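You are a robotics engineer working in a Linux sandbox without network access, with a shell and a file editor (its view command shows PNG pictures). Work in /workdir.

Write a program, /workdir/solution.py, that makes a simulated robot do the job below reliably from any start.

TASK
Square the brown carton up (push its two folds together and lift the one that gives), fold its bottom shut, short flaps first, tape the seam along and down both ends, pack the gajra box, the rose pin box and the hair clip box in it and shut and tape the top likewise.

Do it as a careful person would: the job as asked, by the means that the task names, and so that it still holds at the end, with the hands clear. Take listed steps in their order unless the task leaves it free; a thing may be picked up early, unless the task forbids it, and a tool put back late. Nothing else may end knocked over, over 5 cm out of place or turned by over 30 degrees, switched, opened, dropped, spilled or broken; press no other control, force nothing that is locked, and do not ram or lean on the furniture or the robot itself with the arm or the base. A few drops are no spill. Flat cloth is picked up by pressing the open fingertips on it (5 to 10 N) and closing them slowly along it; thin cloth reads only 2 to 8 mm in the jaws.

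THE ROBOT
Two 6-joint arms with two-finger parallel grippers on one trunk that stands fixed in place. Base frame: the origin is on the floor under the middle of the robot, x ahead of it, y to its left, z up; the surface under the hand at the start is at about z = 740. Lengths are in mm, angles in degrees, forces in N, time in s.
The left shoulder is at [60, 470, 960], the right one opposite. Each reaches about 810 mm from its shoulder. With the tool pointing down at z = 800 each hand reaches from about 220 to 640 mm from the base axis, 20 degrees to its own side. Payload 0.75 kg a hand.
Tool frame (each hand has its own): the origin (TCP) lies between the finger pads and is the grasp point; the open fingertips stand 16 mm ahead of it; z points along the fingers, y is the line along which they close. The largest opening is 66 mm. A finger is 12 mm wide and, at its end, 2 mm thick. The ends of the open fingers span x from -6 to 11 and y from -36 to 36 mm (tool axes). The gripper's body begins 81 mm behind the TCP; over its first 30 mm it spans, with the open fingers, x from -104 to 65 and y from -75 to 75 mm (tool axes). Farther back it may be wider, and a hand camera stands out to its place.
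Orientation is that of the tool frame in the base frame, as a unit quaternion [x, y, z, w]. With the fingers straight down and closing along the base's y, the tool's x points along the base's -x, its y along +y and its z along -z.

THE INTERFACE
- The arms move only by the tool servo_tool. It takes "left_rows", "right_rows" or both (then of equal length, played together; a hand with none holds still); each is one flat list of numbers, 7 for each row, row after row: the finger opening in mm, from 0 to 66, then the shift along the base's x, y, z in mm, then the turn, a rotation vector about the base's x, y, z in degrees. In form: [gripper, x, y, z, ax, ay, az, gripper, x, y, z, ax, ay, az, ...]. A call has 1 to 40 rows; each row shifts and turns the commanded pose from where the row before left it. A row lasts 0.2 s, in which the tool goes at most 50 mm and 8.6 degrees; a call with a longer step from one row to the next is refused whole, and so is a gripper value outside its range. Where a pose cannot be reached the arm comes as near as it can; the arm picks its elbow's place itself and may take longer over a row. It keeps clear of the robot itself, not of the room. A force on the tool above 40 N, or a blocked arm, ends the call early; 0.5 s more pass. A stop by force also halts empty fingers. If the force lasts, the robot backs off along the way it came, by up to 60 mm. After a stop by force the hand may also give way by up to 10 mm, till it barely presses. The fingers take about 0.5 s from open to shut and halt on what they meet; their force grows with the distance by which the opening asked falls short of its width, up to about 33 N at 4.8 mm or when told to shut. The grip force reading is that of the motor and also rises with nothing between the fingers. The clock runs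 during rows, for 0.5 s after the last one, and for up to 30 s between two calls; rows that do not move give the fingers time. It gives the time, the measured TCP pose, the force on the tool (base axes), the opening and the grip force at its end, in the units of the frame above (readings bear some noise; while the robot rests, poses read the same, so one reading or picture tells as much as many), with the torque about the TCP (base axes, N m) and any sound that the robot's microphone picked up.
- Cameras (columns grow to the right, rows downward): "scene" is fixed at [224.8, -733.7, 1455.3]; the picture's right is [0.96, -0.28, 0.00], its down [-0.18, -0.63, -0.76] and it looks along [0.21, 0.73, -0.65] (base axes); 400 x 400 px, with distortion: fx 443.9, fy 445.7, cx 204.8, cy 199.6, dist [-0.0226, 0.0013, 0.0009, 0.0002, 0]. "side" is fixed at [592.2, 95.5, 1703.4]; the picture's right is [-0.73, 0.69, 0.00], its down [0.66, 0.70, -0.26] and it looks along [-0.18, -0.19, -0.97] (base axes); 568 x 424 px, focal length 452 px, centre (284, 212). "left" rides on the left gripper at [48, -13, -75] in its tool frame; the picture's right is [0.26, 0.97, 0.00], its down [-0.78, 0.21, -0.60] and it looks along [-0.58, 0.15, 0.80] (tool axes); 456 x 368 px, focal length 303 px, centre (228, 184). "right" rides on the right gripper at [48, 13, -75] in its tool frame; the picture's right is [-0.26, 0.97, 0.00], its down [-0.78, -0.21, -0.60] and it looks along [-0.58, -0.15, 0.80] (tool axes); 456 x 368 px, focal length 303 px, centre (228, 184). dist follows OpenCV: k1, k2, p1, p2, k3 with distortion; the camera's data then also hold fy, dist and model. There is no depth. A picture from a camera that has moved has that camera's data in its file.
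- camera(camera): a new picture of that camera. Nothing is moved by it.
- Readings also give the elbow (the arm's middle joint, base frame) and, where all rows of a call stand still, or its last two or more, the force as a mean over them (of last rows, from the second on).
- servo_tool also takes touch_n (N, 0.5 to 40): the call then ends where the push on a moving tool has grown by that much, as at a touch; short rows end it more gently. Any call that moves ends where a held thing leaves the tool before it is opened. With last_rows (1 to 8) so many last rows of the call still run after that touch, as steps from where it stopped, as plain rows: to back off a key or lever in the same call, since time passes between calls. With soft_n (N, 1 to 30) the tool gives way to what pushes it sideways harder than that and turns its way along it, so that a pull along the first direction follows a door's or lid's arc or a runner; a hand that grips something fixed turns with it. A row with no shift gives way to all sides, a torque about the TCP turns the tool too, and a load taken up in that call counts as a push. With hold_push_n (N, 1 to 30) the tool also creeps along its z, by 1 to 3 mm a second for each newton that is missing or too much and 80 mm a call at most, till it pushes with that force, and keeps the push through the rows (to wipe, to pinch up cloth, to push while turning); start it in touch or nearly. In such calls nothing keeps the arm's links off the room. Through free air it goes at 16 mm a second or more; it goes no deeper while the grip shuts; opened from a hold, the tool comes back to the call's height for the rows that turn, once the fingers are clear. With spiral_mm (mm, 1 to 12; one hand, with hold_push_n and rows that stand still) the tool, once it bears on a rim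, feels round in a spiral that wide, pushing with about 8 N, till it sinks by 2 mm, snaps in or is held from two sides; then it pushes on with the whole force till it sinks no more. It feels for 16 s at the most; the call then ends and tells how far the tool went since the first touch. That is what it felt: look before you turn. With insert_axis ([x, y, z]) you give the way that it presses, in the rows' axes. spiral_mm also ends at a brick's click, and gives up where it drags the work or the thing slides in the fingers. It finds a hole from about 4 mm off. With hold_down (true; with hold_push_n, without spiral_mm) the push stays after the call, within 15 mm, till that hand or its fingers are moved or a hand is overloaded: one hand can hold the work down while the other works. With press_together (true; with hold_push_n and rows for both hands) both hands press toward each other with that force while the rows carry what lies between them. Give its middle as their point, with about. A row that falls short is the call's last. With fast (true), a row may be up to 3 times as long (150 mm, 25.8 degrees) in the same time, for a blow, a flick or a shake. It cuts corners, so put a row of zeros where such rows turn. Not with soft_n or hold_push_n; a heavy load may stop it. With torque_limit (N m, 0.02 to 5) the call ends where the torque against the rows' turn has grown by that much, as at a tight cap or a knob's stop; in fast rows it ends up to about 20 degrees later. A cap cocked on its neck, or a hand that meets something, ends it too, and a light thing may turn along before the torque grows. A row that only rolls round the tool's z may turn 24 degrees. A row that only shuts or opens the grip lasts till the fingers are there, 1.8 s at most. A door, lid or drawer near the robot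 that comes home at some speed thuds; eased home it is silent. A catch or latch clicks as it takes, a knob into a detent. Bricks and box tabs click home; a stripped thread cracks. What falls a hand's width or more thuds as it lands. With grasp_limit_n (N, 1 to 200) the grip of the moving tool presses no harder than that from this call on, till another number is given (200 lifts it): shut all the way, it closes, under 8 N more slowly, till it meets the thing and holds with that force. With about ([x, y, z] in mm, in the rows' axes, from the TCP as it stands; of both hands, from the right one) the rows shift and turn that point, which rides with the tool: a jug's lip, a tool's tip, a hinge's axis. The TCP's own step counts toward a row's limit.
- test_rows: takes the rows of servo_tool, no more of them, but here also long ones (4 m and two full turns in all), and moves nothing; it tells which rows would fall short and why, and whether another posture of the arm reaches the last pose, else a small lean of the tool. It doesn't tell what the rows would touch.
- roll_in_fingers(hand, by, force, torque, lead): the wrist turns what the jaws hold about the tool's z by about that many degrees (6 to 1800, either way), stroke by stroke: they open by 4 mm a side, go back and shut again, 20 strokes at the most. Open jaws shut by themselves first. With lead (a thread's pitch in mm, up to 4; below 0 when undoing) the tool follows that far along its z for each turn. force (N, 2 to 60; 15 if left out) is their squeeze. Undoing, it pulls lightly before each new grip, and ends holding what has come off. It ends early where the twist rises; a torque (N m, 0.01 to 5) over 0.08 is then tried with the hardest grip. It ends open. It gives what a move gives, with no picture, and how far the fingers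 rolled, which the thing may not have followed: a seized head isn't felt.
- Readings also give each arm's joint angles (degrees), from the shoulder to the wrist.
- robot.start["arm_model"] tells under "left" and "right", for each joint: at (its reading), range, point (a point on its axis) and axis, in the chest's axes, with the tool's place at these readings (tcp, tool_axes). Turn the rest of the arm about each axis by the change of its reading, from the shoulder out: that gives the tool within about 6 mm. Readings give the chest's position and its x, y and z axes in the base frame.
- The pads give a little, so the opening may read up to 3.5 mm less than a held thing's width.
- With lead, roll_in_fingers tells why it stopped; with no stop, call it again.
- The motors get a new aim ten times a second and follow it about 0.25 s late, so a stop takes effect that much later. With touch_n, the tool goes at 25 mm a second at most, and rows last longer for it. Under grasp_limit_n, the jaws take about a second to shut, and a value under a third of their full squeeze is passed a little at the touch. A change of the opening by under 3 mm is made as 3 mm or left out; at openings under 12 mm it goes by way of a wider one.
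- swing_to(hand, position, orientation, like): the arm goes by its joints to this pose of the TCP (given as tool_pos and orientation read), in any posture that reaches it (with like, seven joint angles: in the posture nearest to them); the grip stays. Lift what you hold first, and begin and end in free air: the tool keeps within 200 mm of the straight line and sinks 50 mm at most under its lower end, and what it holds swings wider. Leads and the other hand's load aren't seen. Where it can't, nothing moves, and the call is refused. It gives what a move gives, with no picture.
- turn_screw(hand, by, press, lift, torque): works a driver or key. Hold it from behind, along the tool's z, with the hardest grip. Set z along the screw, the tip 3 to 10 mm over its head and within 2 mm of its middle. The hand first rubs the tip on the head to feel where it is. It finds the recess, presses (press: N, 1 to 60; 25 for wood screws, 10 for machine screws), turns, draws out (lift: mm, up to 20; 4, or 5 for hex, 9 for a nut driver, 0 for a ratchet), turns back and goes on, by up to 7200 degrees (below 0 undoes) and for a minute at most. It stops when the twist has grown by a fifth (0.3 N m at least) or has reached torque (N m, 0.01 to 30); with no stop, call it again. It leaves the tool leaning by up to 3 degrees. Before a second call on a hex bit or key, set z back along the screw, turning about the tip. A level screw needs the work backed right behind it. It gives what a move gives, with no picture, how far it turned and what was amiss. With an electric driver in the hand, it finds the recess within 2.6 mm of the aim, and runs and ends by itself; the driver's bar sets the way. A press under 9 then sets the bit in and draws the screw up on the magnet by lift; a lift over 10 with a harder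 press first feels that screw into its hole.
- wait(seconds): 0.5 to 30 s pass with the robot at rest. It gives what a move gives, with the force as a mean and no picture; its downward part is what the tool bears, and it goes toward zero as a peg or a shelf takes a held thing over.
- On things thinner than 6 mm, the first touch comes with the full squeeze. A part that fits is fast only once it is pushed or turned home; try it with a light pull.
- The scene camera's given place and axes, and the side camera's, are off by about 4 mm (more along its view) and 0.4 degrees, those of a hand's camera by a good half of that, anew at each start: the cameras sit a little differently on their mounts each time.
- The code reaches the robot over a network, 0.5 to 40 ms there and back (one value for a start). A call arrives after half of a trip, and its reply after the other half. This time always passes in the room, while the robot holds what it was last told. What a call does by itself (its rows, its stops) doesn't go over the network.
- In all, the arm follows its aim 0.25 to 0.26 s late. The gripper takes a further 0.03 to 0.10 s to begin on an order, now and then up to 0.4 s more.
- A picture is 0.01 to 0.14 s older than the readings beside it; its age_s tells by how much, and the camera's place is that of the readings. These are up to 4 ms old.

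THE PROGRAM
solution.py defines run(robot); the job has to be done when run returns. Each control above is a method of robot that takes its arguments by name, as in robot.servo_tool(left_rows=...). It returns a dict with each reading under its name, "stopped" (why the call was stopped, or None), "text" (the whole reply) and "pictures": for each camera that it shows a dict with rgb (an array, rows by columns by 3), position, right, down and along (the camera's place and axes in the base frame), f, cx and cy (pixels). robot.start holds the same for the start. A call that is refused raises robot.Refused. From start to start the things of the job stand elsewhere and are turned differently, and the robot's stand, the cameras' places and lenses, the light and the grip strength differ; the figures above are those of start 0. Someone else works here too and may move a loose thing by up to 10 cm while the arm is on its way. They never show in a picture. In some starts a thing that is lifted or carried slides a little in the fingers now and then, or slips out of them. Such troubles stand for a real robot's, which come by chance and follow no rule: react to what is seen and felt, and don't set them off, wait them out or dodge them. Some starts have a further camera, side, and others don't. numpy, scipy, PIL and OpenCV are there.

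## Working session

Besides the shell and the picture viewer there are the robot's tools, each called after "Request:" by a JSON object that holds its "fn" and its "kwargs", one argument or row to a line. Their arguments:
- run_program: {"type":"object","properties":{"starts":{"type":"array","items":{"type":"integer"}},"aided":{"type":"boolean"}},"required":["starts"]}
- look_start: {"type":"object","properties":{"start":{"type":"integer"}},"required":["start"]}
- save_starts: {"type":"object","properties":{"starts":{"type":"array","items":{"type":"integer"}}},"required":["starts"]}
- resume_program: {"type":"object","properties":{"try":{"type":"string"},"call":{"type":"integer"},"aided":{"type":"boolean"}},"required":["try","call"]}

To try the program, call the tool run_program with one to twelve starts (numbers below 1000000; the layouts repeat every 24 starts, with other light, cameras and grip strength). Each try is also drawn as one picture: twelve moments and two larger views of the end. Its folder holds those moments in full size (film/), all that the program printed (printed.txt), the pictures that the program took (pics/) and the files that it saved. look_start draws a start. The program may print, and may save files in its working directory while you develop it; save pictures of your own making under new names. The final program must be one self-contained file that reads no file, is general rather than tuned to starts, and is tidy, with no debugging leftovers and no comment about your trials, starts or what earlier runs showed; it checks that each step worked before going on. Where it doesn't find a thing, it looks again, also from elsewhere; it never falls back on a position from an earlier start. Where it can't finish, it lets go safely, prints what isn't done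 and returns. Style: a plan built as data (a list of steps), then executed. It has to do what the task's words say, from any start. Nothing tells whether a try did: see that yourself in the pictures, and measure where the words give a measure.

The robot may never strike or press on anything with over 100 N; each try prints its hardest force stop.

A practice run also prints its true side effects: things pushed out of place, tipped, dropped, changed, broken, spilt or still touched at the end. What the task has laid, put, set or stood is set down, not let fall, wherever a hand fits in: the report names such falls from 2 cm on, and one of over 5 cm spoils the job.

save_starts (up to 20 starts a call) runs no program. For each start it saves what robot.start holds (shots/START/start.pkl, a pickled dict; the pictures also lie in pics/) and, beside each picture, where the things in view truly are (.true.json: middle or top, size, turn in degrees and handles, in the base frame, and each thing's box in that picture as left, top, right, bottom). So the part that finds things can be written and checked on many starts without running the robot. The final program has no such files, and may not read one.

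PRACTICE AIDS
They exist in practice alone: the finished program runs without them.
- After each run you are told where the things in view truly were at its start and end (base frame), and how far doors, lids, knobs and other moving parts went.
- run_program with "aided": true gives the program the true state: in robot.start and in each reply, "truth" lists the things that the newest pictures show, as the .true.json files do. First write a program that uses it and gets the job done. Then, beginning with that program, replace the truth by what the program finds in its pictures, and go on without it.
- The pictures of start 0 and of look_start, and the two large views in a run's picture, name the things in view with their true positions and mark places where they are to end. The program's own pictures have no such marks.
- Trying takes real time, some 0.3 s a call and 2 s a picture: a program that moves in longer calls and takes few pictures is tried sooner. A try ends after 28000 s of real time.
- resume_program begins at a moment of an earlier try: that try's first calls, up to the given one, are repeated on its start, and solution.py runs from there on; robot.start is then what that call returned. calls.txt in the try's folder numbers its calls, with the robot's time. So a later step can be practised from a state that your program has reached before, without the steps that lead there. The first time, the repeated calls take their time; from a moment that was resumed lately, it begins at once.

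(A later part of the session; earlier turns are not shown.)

```bash
cd /workdir && cat src/head.py src/core.py
```

```text
"""Squares up a flat carton, folds and tapes its bottom, packs three boxes in it, and folds and tapes its top."""

import re
from dataclasses import dataclass, replace
from itertools import product

import cv2
import numpy as np
from scipy.optimize import least_squares
from scipy.spatial.transform import Rotation

# ---------------------------------------------------------------- geometry

X, Y, Z = np.eye(3)
HANDS = ("left", "right")
TABLE = 740.0


def vec(*values):
    return np.array(values, float)


def unit(v):
    return np.asarray(v, float) / np.linalg.norm(v)


def at_most(v, length):
    return v * min(1, length / (np.linalg.norm(v) + 1e-9))


def level(v):
    """The horizontal direction of a vector."""
    return unit(vec(v[0], v[1], 0))


def az(degrees):
    """The horizontal direction with this azimuth."""
    return vec(np.cos(np.radians(degrees)), np.sin(np.radians(degrees)), 0)


def azimuth(v):
    return np.degrees(np.arctan2(v[1], v[0]))


def wrap(degrees, period=360):
    return (degrees + period / 2) % period - period / 2


def sin(degrees):
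    return np.sin(np.radians(degrees))


def cos(degrees):
    return np.cos(np.radians(degrees))


def rmat(rotation_vector):
    return Rotation.from_rotvec(rotation_vector, degrees=True).as_matrix()


def rvec(R):
    return Rotation.from_matrix(R).as_rotvec(degrees=True)


def rot(axis, degrees):
    x, y, z = unit(axis)
    K = np.array([[0, -z, y], [z, 0, -x], [-y, x, 0]])
    return np.eye(3) + sin(degrees) * K + (1 - cos(degrees)) * K @ K


def slerp(A, B, t):
    return rmat(rvec(B @ A.T) * t) @ A


def tool(z, y):
    """The tool frame whose fingers point along z and close along y."""
    z = unit(z)
    y = unit(y - z * np.dot(y, z))
    return np.column_stack([np.cross(y, z), y, z])


def leaning(d, tilt):
    """Fingers side by side, tilted from straight down toward the direction d."""
    return tool(unit(d) * sin(tilt) - Z * cos(tilt), np.cross(Z, d))


DOWN = tool(-Z, Y)
HALF_TURN = rot(Z, 180)

# ---------------------------------------------------------------- the arms

SHOULDER = {"left": vec(60, 470, 960), "right": vec(60, -470, 960)}
MIRROR = {"left": -1, "right": 1}
UPPER_ARM, FOREARM, HAND, TIP = vec(60, 0, 300), 300.0, 215.7, 16.0
LENS = {hand: vec(48, 13 * side, -91) for hand, side in MIRROR.items()}  # a hand's camera, from the fingertips
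SIGHT = {hand: vec(-0.58, -0.15 * side, 0.8) for hand, side in MIRROR.items()}
FLANGE = np.array([[0, 0, 1], [0, 1, 0], [-1, 0, 0.0]])
STIFFNESS = vec(60, 250, 220, 30, 100, 30)  # N m per radian
FRICTION = vec(0.28, 0.57, 0.49, 0.11, 0.10, 0.27)  # degrees that a moving joint trails
SAG = vec(0, 1.0, 1.25, 7.0, 5.0, 0)  # degrees per metre of lever


def chain(hand, q):
    """Fingertip place, tool frame, and each joint's place and axis at joint angles q."""
    s = MIRROR[hand]
    waist = rot(Z, s * q[0])
    elbow = SHOULDER[hand] + waist @ rot(Y, q[1]) @ UPPER_ARM
    fore = waist @ rot(Y, q[1] + q[2] - 90) @ rot(X, s * q[3])
    wrist = elbow + fore[:, 0] * FOREARM
    R = fore @ rot(Y, q[4]) @ rot(X, s * q[5]) @ FLANGE
    places = np.array([SHOULDER[hand], SHOULDER[hand], elbow, wrist, wrist, wrist])
    axes = np.array([s * Z, waist[:, 1], waist[:, 1], s * fore[:, 0], fore[:, 1], s * R[:, 2]])
    return wrist + R[:, 2] * HAND, R, places, axes


def joints(hand, tip, R, near=None):
    """Joint angles for a fingertip pose, with the wrist bent down or else as near as may be to other angles.
    Beyond the reach they are those of the stretched arm."""
    s = MIRROR[hand]
    w = tip - R[:, 2] * HAND - SHOULDER[hand]
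    upper = np.linalg.norm(UPPER_ARM)
    d = min(np.linalg.norm(w), upper + FOREARM - 1)
    at_shoulder = np.degrees(np.arccos((upper**2 + d**2 - FOREARM**2) / (2 * upper * d)))
    at_elbow = np.degrees(np.arccos((upper**2 + FOREARM**2 - d**2) / (2 * upper * FOREARM)))
    crank = np.degrees(np.arctan2(UPPER_ARM[0], UPPER_ARM[2]))
    q2 = 90 - np.degrees(np.arctan2(w[2], np.hypot(w[0], w[1]))) - at_shoulder - crank
    q3 = 180 - at_elbow + crank
    M = (rot(Z, azimuth(w)) @ rot(Y, q2 + q3 - 90)).T @ R @ FLANGE.T
    q4, q6 = np.degrees(np.arctan2([M[1, 0], M[0, 1]], [-M[2, 0], M[0, 2]]))
    q = vec(s * azimuth(w), q2, q3, s * q4, np.degrees(np.arccos(np.clip(M[0, 0], -1, 1))), s * q6)
    if near is None:
        return q
    both = [near + wrap(p - near) for p in (q, q * vec(1, 1, 1, 1, -1, 1) + vec(0, 0, 0, 180, 0, 180))]
    return min(both, key=lambda p: np.abs(p - near).sum())


def densely(ways):
    """The waypoints, with more in between."""
    yield ways[0]
    for a, b in zip(ways, ways[1:]):
        count = 1 + int(max(np.linalg.norm(b.tip - a.tip) / 30, np.linalg.norm(rvec(b.R @ a.R.T)) / 15))
        yield from (a.toward(b, (i + 1) / count) for i in range(count))


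def margin(hand, ways, near=None):
    """How far, roughly in degrees, a path stays from the arm's limits (below 0: beyond them)."""
    least = np.inf
    for way in densely(ways):
        q = near = joints(hand, way.tip, way.R, near)
        reach = np.linalg.norm(way.tip - way.R[:, 2] * HAND - SHOULDER[hand])
        least = min(least, (597 - reach) / 2, 68 - q[1], 150 - q[2], 168 - abs(q[3]),
                    116 - q[4], q[4] + 98, abs(q[4]) - 12, 171 - abs(q[5]))
    return least


def give(hand, q, push):
    """Degrees by which the joints yield to the arm's weight and to the hand's push."""
    tip, R, places, axes = chain(hand, q)

    def lever(point, force):
        return np.sum(np.cross(point - places, force) * axes, axis=1) / 1000

    elbow, wrist = places[2], places[3]
    weight = (lever(wrist + R[:, 2] * 80, -Z) + lever((elbow + wrist) / 2, -Z) * vec(0, 1, 1, 0, 0, 0)
              + lever(elbow, -Z) * vec(0, 1.5, 0, 0, 0, 0))
    return SAG * weight - np.degrees(lever(tip, push) / STIFFNESS)


class Way:
    """A waypoint: fingertip place, tool frame, opening (None keeps it) and the hand's push."""

    def __init__(self, tip, R, grip=None, push=(0, 0, 0)):
        self.tip, self.R, self.grip, self.push = np.asarray(tip, float), R, grip, np.asarray(push, float)

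    def shifted(self, by, grip=None, push=(0, 0, 0)):
        return Way(self.tip + by, self.R, grip, push)

    def toward(self, end, share):
        return Way(self.tip + (end.tip - self.tip) * share, slerp(self.R, end.R, share),
                   self.grip if end.grip is None else end.grip, self.push + (end.push - self.push) * share)


class Trouble(Exception):
    """A step did not work."""


class Rig:
    """Moves the fingertips along waypoints, making up for the joints' zero errors, sag and friction."""

    def __init__(self, robot):
        self.robot = robot
        self.reading = robot.start
        self.sent, self.goal, self.q, self.aim, self.slack = {}, {}, {}, {}, {}
        self.zero = {hand: np.zeros(6) for hand in HANDS}
        self.relaxed, self.heard, self.stop = set(), "", ""
        for hand in HANDS:
            self.restart(hand, 66.0)
            self.sent[hand] = (vec(*self.reading[hand + "_tool_pos"]) + Z * 8, DOWN)

    def note(self, reply):
        self.reading = reply
        self.heard += reply.get("heard", "")
        return reply

    def rips(self):
        """How often the tape has been heard to unroll without parting in between."""
        return max(part.count("rip") for part in self.heard.split("snap"))

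    def read_angles(self, hand):
        R = Rotation.from_quat(self.reading[hand + "_orientation"]).as_matrix()
        rough = np.delete(vec(*self.reading[hand + "_joint angles"]), 2)
        return joints(hand, vec(*self.reading[hand + "_tool_pos"]) + R[:, 2] * TIP, R, rough)

    def angles(self, hand):
        return self.read_angles(hand) + self.zero[hand]

    def pose(self, hand):
        return chain(hand, self.angles(hand))[:2]

    def set_zero(self, hand, zero):
        self.q[hand], self.zero[hand] = self.q[hand] + zero - self.zero[hand], zero
        self.goal[hand] = Way(*chain(hand, self.q[hand])[:2], self.goal[hand].grip)

    def force(self, hand):
        return vec(*self.reading.get(hand + "_mean force", self.reading[hand + "_ft_force"]))

    def lag(self, hand):
        return self.pose(hand)[0] - self.goal[hand].tip

    def width(self, hand):
        return self.reading[hand + "_grip_width"]

    def restart(self, hand, grip, push=(0, 0, 0)):
        """Reckons a hand's command from its measured pose."""
        goal = self.goal[hand] = Way(*self.pose(hand), grip, push)
        q = self.q[hand] = self.angles(hand)
        self.aim[hand], self.slack[hand] = q - self.zero[hand] - give(hand, q, goal.push), np.zeros(6)
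        self.sent[hand] = self.command(hand, goal)

    def halt(self, *moved):
        """A stop ends both hands' push. Those that did not move are sent to their goals again with the next move."""
        goals, self.relaxed = dict(self.goal), set(HANDS)
        for hand in HANDS:
            self.restart(hand, goals[hand].grip)
        self.goal.update({hand: goals[hand] for hand in HANDS if hand not in moved})

    def fall_short(self):
        """Takes back the commands that an arm could not follow. Returns whether they missed by only a little."""
        worst, self.q = 0, {hand: self.angles(hand) for hand in HANDS}
        for hand, mm, turn in re.findall(r"(\w+) hand out of reach.*short by (\S+) mm and (\S+)", self.reading["text"]):
            (p, R), goal = self.sent[hand], self.goal[hand]
            self.restart(hand, goal.grip, goal.push)
            shift, twist = self.sent[hand][0] - p, rvec(self.sent[hand][1] @ R.T)
            self.sent[hand] = (p + at_most(shift, float(mm)), rmat(at_most(twist, float(turn))) @ R)
            worst = max(worst, float(mm) + 2 * float(turn))
        return worst < 16

    def lost_grip(self, widths):
        """Whether fingers that were shut on something of these widths now close further."""
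        self.note(self.robot.wait(seconds=1.5))
        return any(self.goal[hand].grip == 0 and width > 1 and self.width(hand) < max(0.6 * width, width - 9, 1)
                   for hand, width in widths.items())

    def command(self, hand, way):
        """The TCP pose to ask for so that the hand gets to this waypoint."""
        q = self.q[hand] = joints(hand, way.tip, way.R, self.q[hand])
        aim = q - self.zero[hand] - give(hand, q, way.push)
        self.slack[hand] = np.clip(self.slack[hand] + (aim - self.aim[hand]) / 0.4, -1, 1)
        self.aim[hand] = aim
        tip, R = chain(hand, aim + FRICTION * self.slack[hand] * (abs(q[4]) > 8))[:2]
        return tip - R[:, 2] * TIP, R

    def subdivide(self, paths, step, turn):
        """The hands' waypoints side by side, in steps of a row's length."""
        plan, starts = [], self.goal
        for i in range(max(map(len, paths.values()))):
            ends = {hand: path[min(i, len(path) - 1)] for hand, path in paths.items()}
            count = 1 + int(max(max(np.linalg.norm(end.tip - starts[hand].tip) / step,
                                    np.linalg.norm(rvec(end.R @ starts[hand].R.T)) / turn)
                                for hand, end in ends.items()) - 1e-6)
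            plan += [{hand: starts[hand].toward(end, (j + 1) / count) for hand, end in ends.items()}
                     for j in range(count)]
            starts = plan[-1]
        return plan

    def play(self, plan, options):
        """Plays as much of a plan as fits in one call. Returns the rest of it."""
        rows, trail = {hand: [] for hand in (*self.relaxed, *plan[0])}, []
        while plan and len(trail) < 35:
            self.goal.update(plan[0])
            plan, ends = plan[1:], {hand: self.command(hand, self.goal[hand]) for hand in rows}
            steps = {hand: (p - self.sent[hand][0], rvec(R @ self.sent[hand][1].T)) for hand, (p, R) in ends.items()}
            parts = 1 + int((np.linalg.norm(list(steps.values()), axis=2) / (48, 8.3)).max())
            for _ in range(parts):
                for hand, (shift, turn) in steps.items():
                    rows[hand] += np.r_[self.goal[hand].grip, shift / parts, turn / parts].tolist()
                    self.sent[hand] = (self.sent[hand][0] + shift / parts, rmat(turn / parts) @ self.sent[hand][1])
                trail.append((plan, dict(self.goal), dict(self.sent)))
        reply = self.note(self.robot.servo_tool(**{hand + "_rows": rows[hand] for hand in rows}, **options))
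        self.stop = reply["stopped"] or "".join(str(reply[key]) for key in reply if "out of reach" in key)
        row = re.search(r"row (\d+)", self.stop)
        plan, self.goal, self.sent = trail[:int(row[1]) if row else None][-1]
        self.relaxed = set()
        return plan

    def move(self, step=30, turn=6, rest=0, free=0, options=None, **paths):
        """Plays each hand's waypoints, together. A free move also corrects that share of what the model missed.
        Returns whether it ran to its end. It goes on where a row fell a little short or a grip only gave a little."""
        plan = self.subdivide({hand: path if isinstance(path, list) else [path] for hand, path in paths.items()},
                              step, turn)
        plan += plan[-1:] * rest
        while plan:
            widths = {hand: self.width(hand) for hand in paths}
            plan = self.play(plan, options or {})
            if self.reading["stopped"]:
                if "left the tool" not in self.stop or self.lost_grip(widths):
                    self.halt(*paths)
                    return False
                self.halt()
            elif self.stop and not self.fall_short():
                return False
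        for hand in paths if free and not self.stop else ():
            (tip, R), goal, (p, S) = self.pose(hand), self.goal[hand], self.sent[hand]
            miss = tip - R[:, 2] * TIP - goal.tip + goal.R[:, 2] * TIP
            self.sent[hand] = (p + miss * free, S @ slerp(np.eye(3), goal.R.T @ R, free))
        return True

    def swing(self, hand, q, push=(0, 0, 0)):
        """Goes by the joints to a posture; unlike a move, this can pass the straight wrist."""
        self.q[hand], goal = q, Way(*chain(hand, q)[:2], self.goal[hand].grip, push)
        p, R = self.command(hand, goal)
        self.note(self.robot.swing_to(hand=hand, position=p.tolist(), like=np.insert(self.aim[hand], 2, 0).tolist(),
                                      orientation=Rotation.from_matrix(R).as_quat().tolist()))
        self.sent[hand], self.goal[hand] = (p, R), goal
        if self.reading["stopped"]:
            self.halt(hand)
            raise Trouble(self.reading["stopped"].split(";")[0])

    def shift(self, hand, by, grip=None, **how):
        return self.move(**{hand: self.goal[hand].shifted(by, grip)}, **how)

    def grip(self, hand, opening, rest=3):
        goal = self.goal[hand]
        return self.move(**{hand: goal.shifted(0, opening, goal.push)}, rest=rest)
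```

```bash
cd /workdir && sed -n 1,420p src/job.py
```

```text
# ---------------------------------------------------------------- the job

SEAM_YAW, FOLD_YAW = 162.0, 150.0
HANDLE_GRIPS = [(abs(tilt) / 12 + abs(side) / 4, roll, tilt, side)
                for roll, tilt, side in product((0, 180), (0, 25, -25, 45, -45), range(-45, 46, 15))]
CARTON_AREA, BOX_AREA = ((230, 600), (-450, 130)), ((190, 800), (-600, 330))


class Job:
    def __init__(self, robot):
        self.rig = Rig(robot)
        self.eyes = Eyes(self.rig)
        self.rests = {hand: self.eyes.out_of_view(hand) for hand in HANDS}
        self.carton = self.gun = self.leaflet = None
        self.boxes, self.packed, self.furniture = {}, [], []
        self.front = self.edge = self.gun_home = self.gun_hold = self.doubted = None
        self.held, self.taped, self.gaps = {}, set(), []
        self.attempt, self.aside, self.felt = 0, 0, False

    # ------------------------------------------------------------ moving

    def obstacles(self, *without):
        things = [*self.furniture, self.carton, self.gun, self.leaflet, *self.boxes.values()]
        things = [thing for thing in things if thing and not any(thing is other for other in without)]
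        return [block for thing in things for block in thing.blocks()]

    def other_arm(self, hand):
        other = HANDS[hand == "left"]
        return arm_blocks(other, self.rig.q[other])

    def must(self, **move):
        if not self.rig.move(**move):
            raise Trouble(self.rig.stop.split(";")[0])

    def glide(self, hand, stops, opening, push):
        """Takes a hand by its joints through these postures."""
        path = joint_path(hand, [self.rig.q[hand]] + stops)
        self.must(**{hand: [Way(*chain(hand, q)[:2], opening, push) for q in path]}, step=45, turn=8, rest=1, free=0.7)

    def go(self, hand, way, without=(), load=None):
        """Takes a hand through free air to a waypoint, round what is known to be in the way."""
        opening = self.rig.goal[hand].grip if way.grip is None else way.grip
        if self.rig.q[hand][4] < 0:
            self.rig.swing(hand, self.rig.q[hand] * vec(1, 1, 1, 0, 0, 0) + vec(0, -20, 0, 0, 40, 0))
        first, last = self.rig.q[hand], joints(hand, way.tip, way.R)
        stops = route(hand, first, last, self.obstacles(*without) + self.other_arm(hand), opening, load)
        self.glide(hand, stops[1:], opening, way.push)

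    def is_resting(self, hand):
        return np.linalg.norm(self.rig.goal[hand].tip - self.rests[hand].tip) < 20

    def rest(self, *hands):
        for hand in hands or HANDS:
            if not self.is_resting(hand):
                self.go(hand, self.rests[hand])

    def back_off(self, hand, distance, opening=None):
        self.rig.shift(hand, -self.rig.goal[hand].R[:, 2] * distance, opening, step=15)

    def pinch(self, hand, surely=True):
        self.rig.grip(hand, 0)
        if surely and not 1 < self.rig.width(hand) < 9:
            raise Trouble("the fingers did not get the card")

    def pick(self, hand, options, what, *without):
        found = choose(hand, options, self.obstacles(*without) + self.other_arm(hand))
        if found is None:
            raise Trouble(f"the {hand} hand cannot get at {what}")
        return found

    def release(self, hand, opening):
        self.held.pop(hand, None)
        self.rig.move(**{hand: self.rig.goal[hand].shifted(0, opening)}, rest=3, options={"grasp_limit_n": 200})

    def withdraw(self, hand):
        """Takes a hand away from whatever it touches, and puts back what it carries."""
        rig, load = self.rig, self.held.get(hand)
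        if np.linalg.norm(rig.pose(hand)[0] - self.rests[hand].tip) < 30 and not load:
            return self.release(hand, 66)
        if load and rig.width(hand) > 12:
            rig.shift(hand, Z * np.clip(965 - rig.goal[hand].tip[2], 70, 200), step=12)
            if isinstance(load[0], Gun):
                self.put_gun()
            else:
                self.put_box(hand, *load)
        else:
            away = Z if rig.goal[hand].push[2] < -14 else -rig.goal[hand].R[:, 2]
            self.release(hand, min(rig.width(hand) + 25, 66))
            rig.move(**{hand: [rig.goal[hand].shifted(away * 80 + Z * up) for up in (0, 30)]}, step=15)
        self.rest(hand)

    def let_go(self):
        for hand in ("right", "left", "right", "left"):
            try:
                self.withdraw(hand)
            except (Trouble, self.rig.robot.Refused) as trouble:
                print(f"The {hand} hand did not get clear: {trouble}.")

    # ------------------------------------------------------------ looking

    def look_about(self):
        """Swings the resting arms, to see with their cameras and past them."""
        views, free = [], [hand for hand in HANDS if self.is_resting(hand)]
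        for turn in (-20, 20):
            for hand in free:
                self.glide(hand, [vec(25 - 10 * MIRROR[hand] + turn, -22, 105, 0, 100, 0)], 66, np.zeros(3))
                views.append(self.eyes.view(hand))
            views += self.eyes.views()
        for hand in free:
            self.rest(hand)
        return views

    def find(self, name, search, views=None):
        """What a search finds in the fixed cameras' pictures, or else from elsewhere."""
        found = search(views or self.eyes.views()) or search(self.look_about())
        if not found:
            raise Trouble(f"the {name} is not to be seen")
        return found

    def find_box(self, name, views=None):
        """Looks for a box near where it was or, at first, left of the carton; failing that, anywhere."""
        last = self.boxes.get(name)
        guesses = [Box(0, 0, yaw, name, last.size if last else BOXES[name]) for yaw in (0, 45, 90, 135)]
        near = last.at()[:2, None] + (-130, 130) if last else (BOX_AREA[0], (self.carton.y + 150, 330))
        self.boxes[name] = self.find(name, lambda views: self.eyes.search(views, guesses, near)
                                     or self.eyes.search(views, guesses, BOX_AREA), views)
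        return self.boxes[name]

    def find_gun(self, views=None):
        self.gun = self.find("tape gun", lambda views: self.eyes.find_gun(views, (0, 90, 180) if self.gun_home else (0,)), views)
        return self.gun

    def find_carton(self, *keys, hands=()):
        """Fits the carton near where it should be, or else anywhere on the table."""
        def search(views):
            found = self.eyes.refine(views, self.carton, POSE + keys, 12)
            if found and found.apart(self.carton) < 40:
                return found
            guesses = [replace(self.carton, x=0, y=0, yaw=self.carton.yaw + turn) for turn in (0, -35, 35)]
            return self.eyes.search(views, guesses, CARTON_AREA, POSE + keys)

        self.carton = self.find("carton", search, self.eyes.views() + [self.eyes.view(hand) for hand in hands])
        return self.carton

    def find_flaps(self):
        """Sees how far the long flaps are folded in. Unless the pictures clearly say otherwise, they are as thought."""
        match, keys = Match(self.eyes.views(), self.carton, 110), POSE + ("left", "right")
        guesses = [replace(self.carton, left=left, right=right) for left, right in product((0, 45, 90), repeat=2)]
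        other = match.climb(max((match.climb(guess, 8, 2) for guess in guesses), key=match.score), 8, keys=keys)
        same = match.climb(self.carton, 8)
        self.carton = other if match.score(other) > match.score(same) + 3000 else same
        return self.carton

    def confirm(self, thing):
        """Makes sure that nobody has moved a thing while the hands were on their way to it."""
        if not (self.doubted and self.doubted.apart(thing) < 6) and self.eyes.has_moved(thing):
            self.doubted = replace(thing)
            raise Trouble("something has been moved")

    def take_stock(self, views):
        """Finds all things and the table's edges."""
        eyes = self.eyes
        self.leaflet = eyes.find_leaflet(views)
        eyes.set_decoys(views, self.leaflet.faces())
        guesses = [Carton(0, 0, yaw) for yaw in (-120, -90, -60)]
        self.carton = self.find("flat carton", lambda views: eyes.search(views, guesses, CARTON_AREA), views)
        self.carton.yaw = wrap(self.carton.yaw + 90, 180) - 90
        self.find_gun(views)
        leftmost = max(self.find_box(name, views).y for name in BOXES)
        things = (self.carton, self.gun, *self.boxes.values())
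        self.edge = eyes.find_edge(views, 90, np.arange(leftmost + 20, 360, 2), np.arange(-760, -320, 5), things[:1])
        self.front = -eyes.find_edge(views, 180, np.arange(-350, -198, 2), np.arange(20, 760, 5) - self.edge, things, 5)
        self.furniture = [Block((self.front + 400, self.edge - 600, TABLE - 50), np.eye(3), (800, 1200, 100)),
                          Block((20, 0, 780), np.eye(3), (320, 1200, 120))]
        next_table = [quad(vec(self.front + x, self.edge - y, TABLE), X * 50, Y * 50)
                      for x, y in product(range(50, 600, 100), (860, 960, 1060))]
        eyes.set_decoys(views, self.leaflet.faces(), next_table)

    def survey(self):
        self.rest()
        self.take_stock(self.eyes.views())

    def look_round(self, hand, target):
        """Pictures of a place from four postures of an arm that differ as much as may be."""
        options, taken = [], [vec(55, 20, 70, 0, 90, 55)]
        for roll, tilt, turn in product(range(0, 360, 30), (0, 25, 50), (0, -35, 35)):
            R = leaning(rot(Z, turn) @ level(target - SHOULDER[hand]), tilt) @ rot(Z, roll)
            way, sight = viewpoint(hand, target, R, 330), R @ SIGHT[hand]
            q = joints(hand, way.tip, R)
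            if way.tip[2] > 840 and sight[2] < -0.6 and abs(q[3]) < 125 and ease(hand, [way], self.obstacles()) > 18:
                options.append(q)
        for _ in range(4):
            taken.append(max(options, key=lambda q: min(np.linalg.norm((q - p) * vec(1, 1, 1, 1, 1.5, 0.5)) for p in taken)))
        views = []
        for q in sorted(taken[1:], key=lambda q: q[5]):
            self.go(hand, Way(*chain(hand, q)[:2], 66))
            self.rig.move(**{hand: self.rig.goal[hand]}, free=0.1)
            views.append(self.eyes.view(hand))
        self.rest(hand)
        return views

    def calibrate(self):
        """The hands are not quite where they read, nor the cameras where they are said to be."""
        near = sorted(self.boxes.values(), key=lambda box: box.x)[:2]
        targets = {"left": (near[0].at() + near[1].at() + self.carton.at(-120)) / 3, "right": self.carton.at(-30)}
        close = [view for hand in HANDS for view in self.look_round(hand, targets[hand])]
        views, still = self.eyes.views(), []
        for thing in (self.carton, *self.boxes.values()):
            now = self.eyes.refine(views, thing)
            if now and now.apart(thing) < 8:
                still.append(now)
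            elif thing is self.carton:
                self.eyes.first = []
                self.take_stock(views)
                raise Trouble("the carton was moved")
        self.eyes.calibrate(self.eyes.first + close + views, still)
        self.eyes.first = []
        self.take_stock(views)
        self.eyes.learn_background(views, self.carton)

    # ------------------------------------------------------------ where the work is done

    def squeeze_spot(self):
        x = min(max(420, self.front + 100), self.leaflet.x - 135)
        return Carton(x, min(self.gun.y + 305, self.edge - 385), -84)

    def fold_spot(self, y=-165):
        y = min(max(y, self.gun.y + 265), self.edge - 275)
        return Carton(min(max(370, self.front + 105), self.leaflet.x - 160), y, FOLD_YAW, "bottom up", 90)

    def pack_spot(self):
        return replace(self.fold_spot(), y=max(self.gun.y + 190, -235), yaw=SEAM_YAW, stance="upright")

    def square_spot(self):
        return Carton(self.fold_spot().x + 10, min(-120, self.edge - 260), -90, "bottom up", self.carton.shear + 6)

    def seam_spot(self):
        x = min(max(376 if self.packed else 350, self.front + 108), self.leaflet.x - 172)
        return Carton(x, min(-25, self.edge - 185), SEAM_YAW - max(x - 365, 0) / 8, "bottom up", 90)

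    def work_area(self):
        flat, seam = self.squeeze_spot(), self.seam_spot()
        return [self.carton.block(0, 0, TABLE, (360, 250, 50)), flat.block(0, 0, TABLE, (360, 250, 50)),
                flat.block(-235, 0, TABLE, (140, 110, 50)), seam.block(0, 0, TABLE, (250, 190, 50))]

    # ------------------------------------------------------------ the small boxes

    def grips(self, box, depth=20):
        for turn, tilt, along, side in product((0, 180), (0, 15, 30, 42, -15), (0, -15), (0, -10, 10)):
            turned = replace(box, yaw=box.yaw + turn)
            way = box_grip(turned, tilt, along, side, depth)
            yield (abs(tilt) / 8 + abs(along) / 4 + abs(side) / 2, [way.shifted(Z * 50, 66), way.shifted(0, 66)],
                   (turned, dict(tilt=tilt, along=along, side=side, depth=depth)))

    def pull_closer(self, box):
        """Drags a box that cannot be gripped where it lies toward the left shoulder."""
        top, others = box.at(z=TABLE + box.size[2]), self.obstacles(box)
        for hand in HANDS:
            options = []
            for heading, tilt in product(range(60, 200, 15), (30, 42)):
                moved = replace(box, x=box.x + 70 * cos(heading), y=box.y + 70 * sin(heading))
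                way = Way(top, leaning(level(top - SHOULDER[hand]), tilt), 24, -Z * 6)
                ways = [way.shifted(Z * 40, 24), way, way.shifted(az(heading) * 70, 24, way.push + az(heading) * 2)]
                if self.is_free(moved, others[2:], 3):
                    options.append((abs(wrap(heading - azimuth(SHOULDER["left"] - top))) / 5, ways, ways))
            ways = choose(hand, options, others)
            if ways:
                self.go(hand, ways[0])
                self.must(**{hand: touch_down(ways[1]) + [ways[2], ways[2].shifted(Z * 50)]}, step=8)
                return self.rest(hand)
        raise Trouble(f"neither hand gets at the {box.name}")

    def take_box(self, hand, name, choices):
        """Grips and lifts a box. Returns it, turned as the grip takes it, and the grip."""
        for attempt in range(5):
            box = self.find_box(name) if attempt else self.boxes[name]
            found = choose(hand, choices(box), self.obstacles(box))
            if not found:
                self.pull_closer(box)
                continue
            turned, grip = found
            self.go(hand, box_grip(turned, **grip).shifted(Z * 45, 66))
            seen = self.eyes.close_look(hand, turned)
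            if not seen:
                self.rest(hand)
                continue
            way = box_grip(seen, **grip)
            self.must(**{hand: [way.shifted(Z * 35), way]}, step=8, rest=1)
            self.rig.move(**{hand: way.shifted(0, 0)}, rest=7, options={"grasp_limit_n": 9})
            if abs(self.rig.width(hand) - box.size[1]) < 7:
                self.held[hand] = (seen, {**grip, "side": 0})
                self.must(**{hand: way.shifted(Z * 55)}, step=10)
                return self.held[hand]
            if abs(self.rig.width(hand) - box.size[2]) < 7:
                self.boxes[name] = replace(box, size=box.size[[0, 2, 1]])
            self.must(**{hand: [way.shifted(0, 66)] * 3 + [way.shifted(Z * 55)]}, step=10)
            self.rest(hand)
        raise Trouble(f"the {name} could not be gripped")

    def put_box(self, hand, box, grip):
        way = box_grip(box, **grip)
        self.go(hand, way.shifted(Z * 50), [self.boxes[box.name]], in_hand(box, way))
        self.must(**{hand: way.shifted(-Z)}, step=8, rest=1)
        self.release(hand, 66)
        self.must(**{hand: way.shifted(Z * 55)}, step=12)
        self.boxes[box.name] = box

    def is_free(self, box, blocks, gap):
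        rim = np.array([box.at(a * box.size[0] / 2, b * box.size[1] / 2, TABLE + 4)
                        for a in np.linspace(-1, 1, 7) for b in (-1, 1)])
        return (rim[:, 0].min() > self.front + 4 and rim[:, 1].max() < self.edge - 4
                and all(block.distance(rim).min() > gap for block in blocks))

    def parking(self, box, grip):
        """A place for a box at the table's left edge, out of the way of the work."""
        others = self.obstacles(self.boxes[box.name])[2:]
        area, options = self.work_area(), []
        for x, inward, yaw in product(np.arange(30, 480, 10), (32, 40, 55, 70, 100, 130), range(0, 360, 30)):
            spot = replace(box, x=self.front + x, y=self.edge - inward, yaw=yaw)
            if self.is_free(spot, area, 0) and self.is_free(spot, others, 14):
                way = box_grip(spot, **grip)
                options.append((x / 20 + inward / 6, [way.shifted(Z * 50, 66), way.shifted(0, 66)], spot))
        return choose("left", options, self.obstacles(self.boxes[box.name]))

    def clear_table(self):
        """Moves the boxes that lie where the carton will be worked on, or out of reach."""
        if self.carton.is_open():
            return
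        for attempt in range(10):
            views = self.eyes.views()
            boxes = sorted((self.find_box(name, views) for name in BOXES), key=lambda box: box.x)
            in_the_way = [box for box in boxes
                          if min(block.distance(box.corners()).min() for block in self.work_area()) < -4]
            far = [box for box in boxes if not choose("left", self.grips(box), self.obstacles(*boxes))]
            if in_the_way:
                box, grip = self.take_box("left", in_the_way[0].name, self.grips)
                self.put_box("left", self.parking(box, grip) or box, grip)
                self.rest("left")
            elif far:
                self.pull_closer(far[0])
            else:
                return
        raise Trouble("there is no room for the boxes")

    # ------------------------------------------------------------ squaring up

    def find_stance(self):
        """Sees whether trouble has left the empty carton flat, lying open or standing."""
        if not self.attempt:
            return
        guesses = [Carton(0, 0, yaw, "lying", shear) for yaw in (-115, -90, -65) for shear in (2, 50)]
        if self.carton.stance != "lying":
            guesses += [replace(self.carton, x=0, y=0, yaw=self.carton.yaw + turn) for turn in (0, 60, 120)]
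        found = self.find("carton", lambda views: self.eyes.search(views, guesses, CARTON_AREA, POSE + ("shear",)))
        usual = -90 if found.stance == "lying" else -150
        self.carton = replace(found, yaw=usual + wrap(found.yaw - usual, 180), shear=found.shear if found.shear > 10 else 2)

    def slide_flat(self):
        """Drags the flat carton under both hands to where its folds can be reached."""
        goal = self.squeeze_spot()
        for attempt in range(4):
            carton = self.find_carton()
            if carton.apart(goal) < 14 or carton.shear > 10:
                return
            paths = {}
            for hand, end in zip(HANDS, (-1, 1)):
                options = []
                for along, across, tilt, turn in product((110, 145), (0, -45, -85), (0, 15, 30, 42), (0, -30, 30)):
                    a, b = (c.at(along * end, across, TABLE + 8) for c in (carton, goal))
                    way = Way(a, leaning(rot(Z, turn) @ level(a - SHOULDER[hand]), tilt), 0, -Z * 9)
                    pull = way.push + unit(b - a + 1e-3) * 3
                    ways = [way.shifted(Z * 40, 0), way, way.shifted(0, 0, pull), way.shifted(b - a, 0, pull),
                            way.shifted(b - a, 0, way.push), way.shifted(b - a + Z * 40, 0)]
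                    options.append((tilt / 10 + abs(turn) / 15 + along / 30 - across / 30, ways, ways))
                paths[hand] = self.pick(hand, options, "the flat carton", carton)
                self.go(hand, paths[hand][0])
            self.must(**{hand: touch_down(path[1]) + path[2:] for hand, path in paths.items()}, step=7)
            self.carton = goal
            self.rest()
        raise Trouble("the flat carton does not slide into place")

    def squeeze_open(self):
        """Holds the left fold, pushes the right fold toward it and lifts it past square. The flat carton gives only
        when it is pushed right at its creases, so the height of the right one is measured from the table."""
        rig, carton = self.rig, self.carton
        if carton.is_open():
            return
        _, e, _, k = carton.frame()
        fold = carton.at(-(LENGTH + WIDTH * cos(carton.shear)) / 2, 0, TABLE + 3)
        lift = min((rot(k, -12) @ tool(-Z, e * roll) for roll in (1, -1)), key=lambda R: abs(joints("right", fold, R)[5]))
        finger = lift[:, 1] * np.sign(lift[:, 1] @ e) * 30

        def stop(angle, force, roll, pitch):
            R = rot(e, pitch) @ rot(k, np.interp(angle, (30, 100), (30, 42))) @ tool(-Z, -e * roll)
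            return Way(fold + e * 2, R, 0, e * force - Z * 3)

        def lifter(angle, force, height=0):
            corner = fold + e * (LENGTH + 1 + WIDTH * cos(angle)) + Z * (WIDTH * sin(angle) + height)
            return Way(corner - finger, lift, 60, -unit(corner - fold) * force)

        def squeeze(*arc, rest=1):
            """Goes through angles and forces. Returns how far apart the two folds then are."""
            arc = [(max(angle, carton.shear), force) for angle, force in arc]
            self.must(left=[stop(*step, roll, pitch) for step in arc], right=[lifter(*step, height) for step in arc],
                      step=4, rest=rest)
            return np.linalg.norm(rig.pose("right")[0] + unit(finger) * rig.width("right") / 2 - rig.pose("left")[0])

        def gives_way(crease):
            nonlocal height
            for gap in (16, 12, 8) + (5, 0) * 5:
                self.must(left=stop(0, 1, roll, pitch), right=lifter(2, 0, height).shifted(e * gap, 60, -e * 2 * (gap == 0)),
                          step=4, rest=1)
                miss = crease - rig.pose("right")[0][2]
                if gap == 0 and abs(miss) < 0.9:
                    break
                height += 0.8 * miss * (gap != 5)
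            if squeeze((2, 3), (2, 6)) - squeeze((5, 9), *[(9, 13)] * 8, (26, 12), rest=3) > 4:
                return True
            squeeze((2, 6), (2, 0))
```

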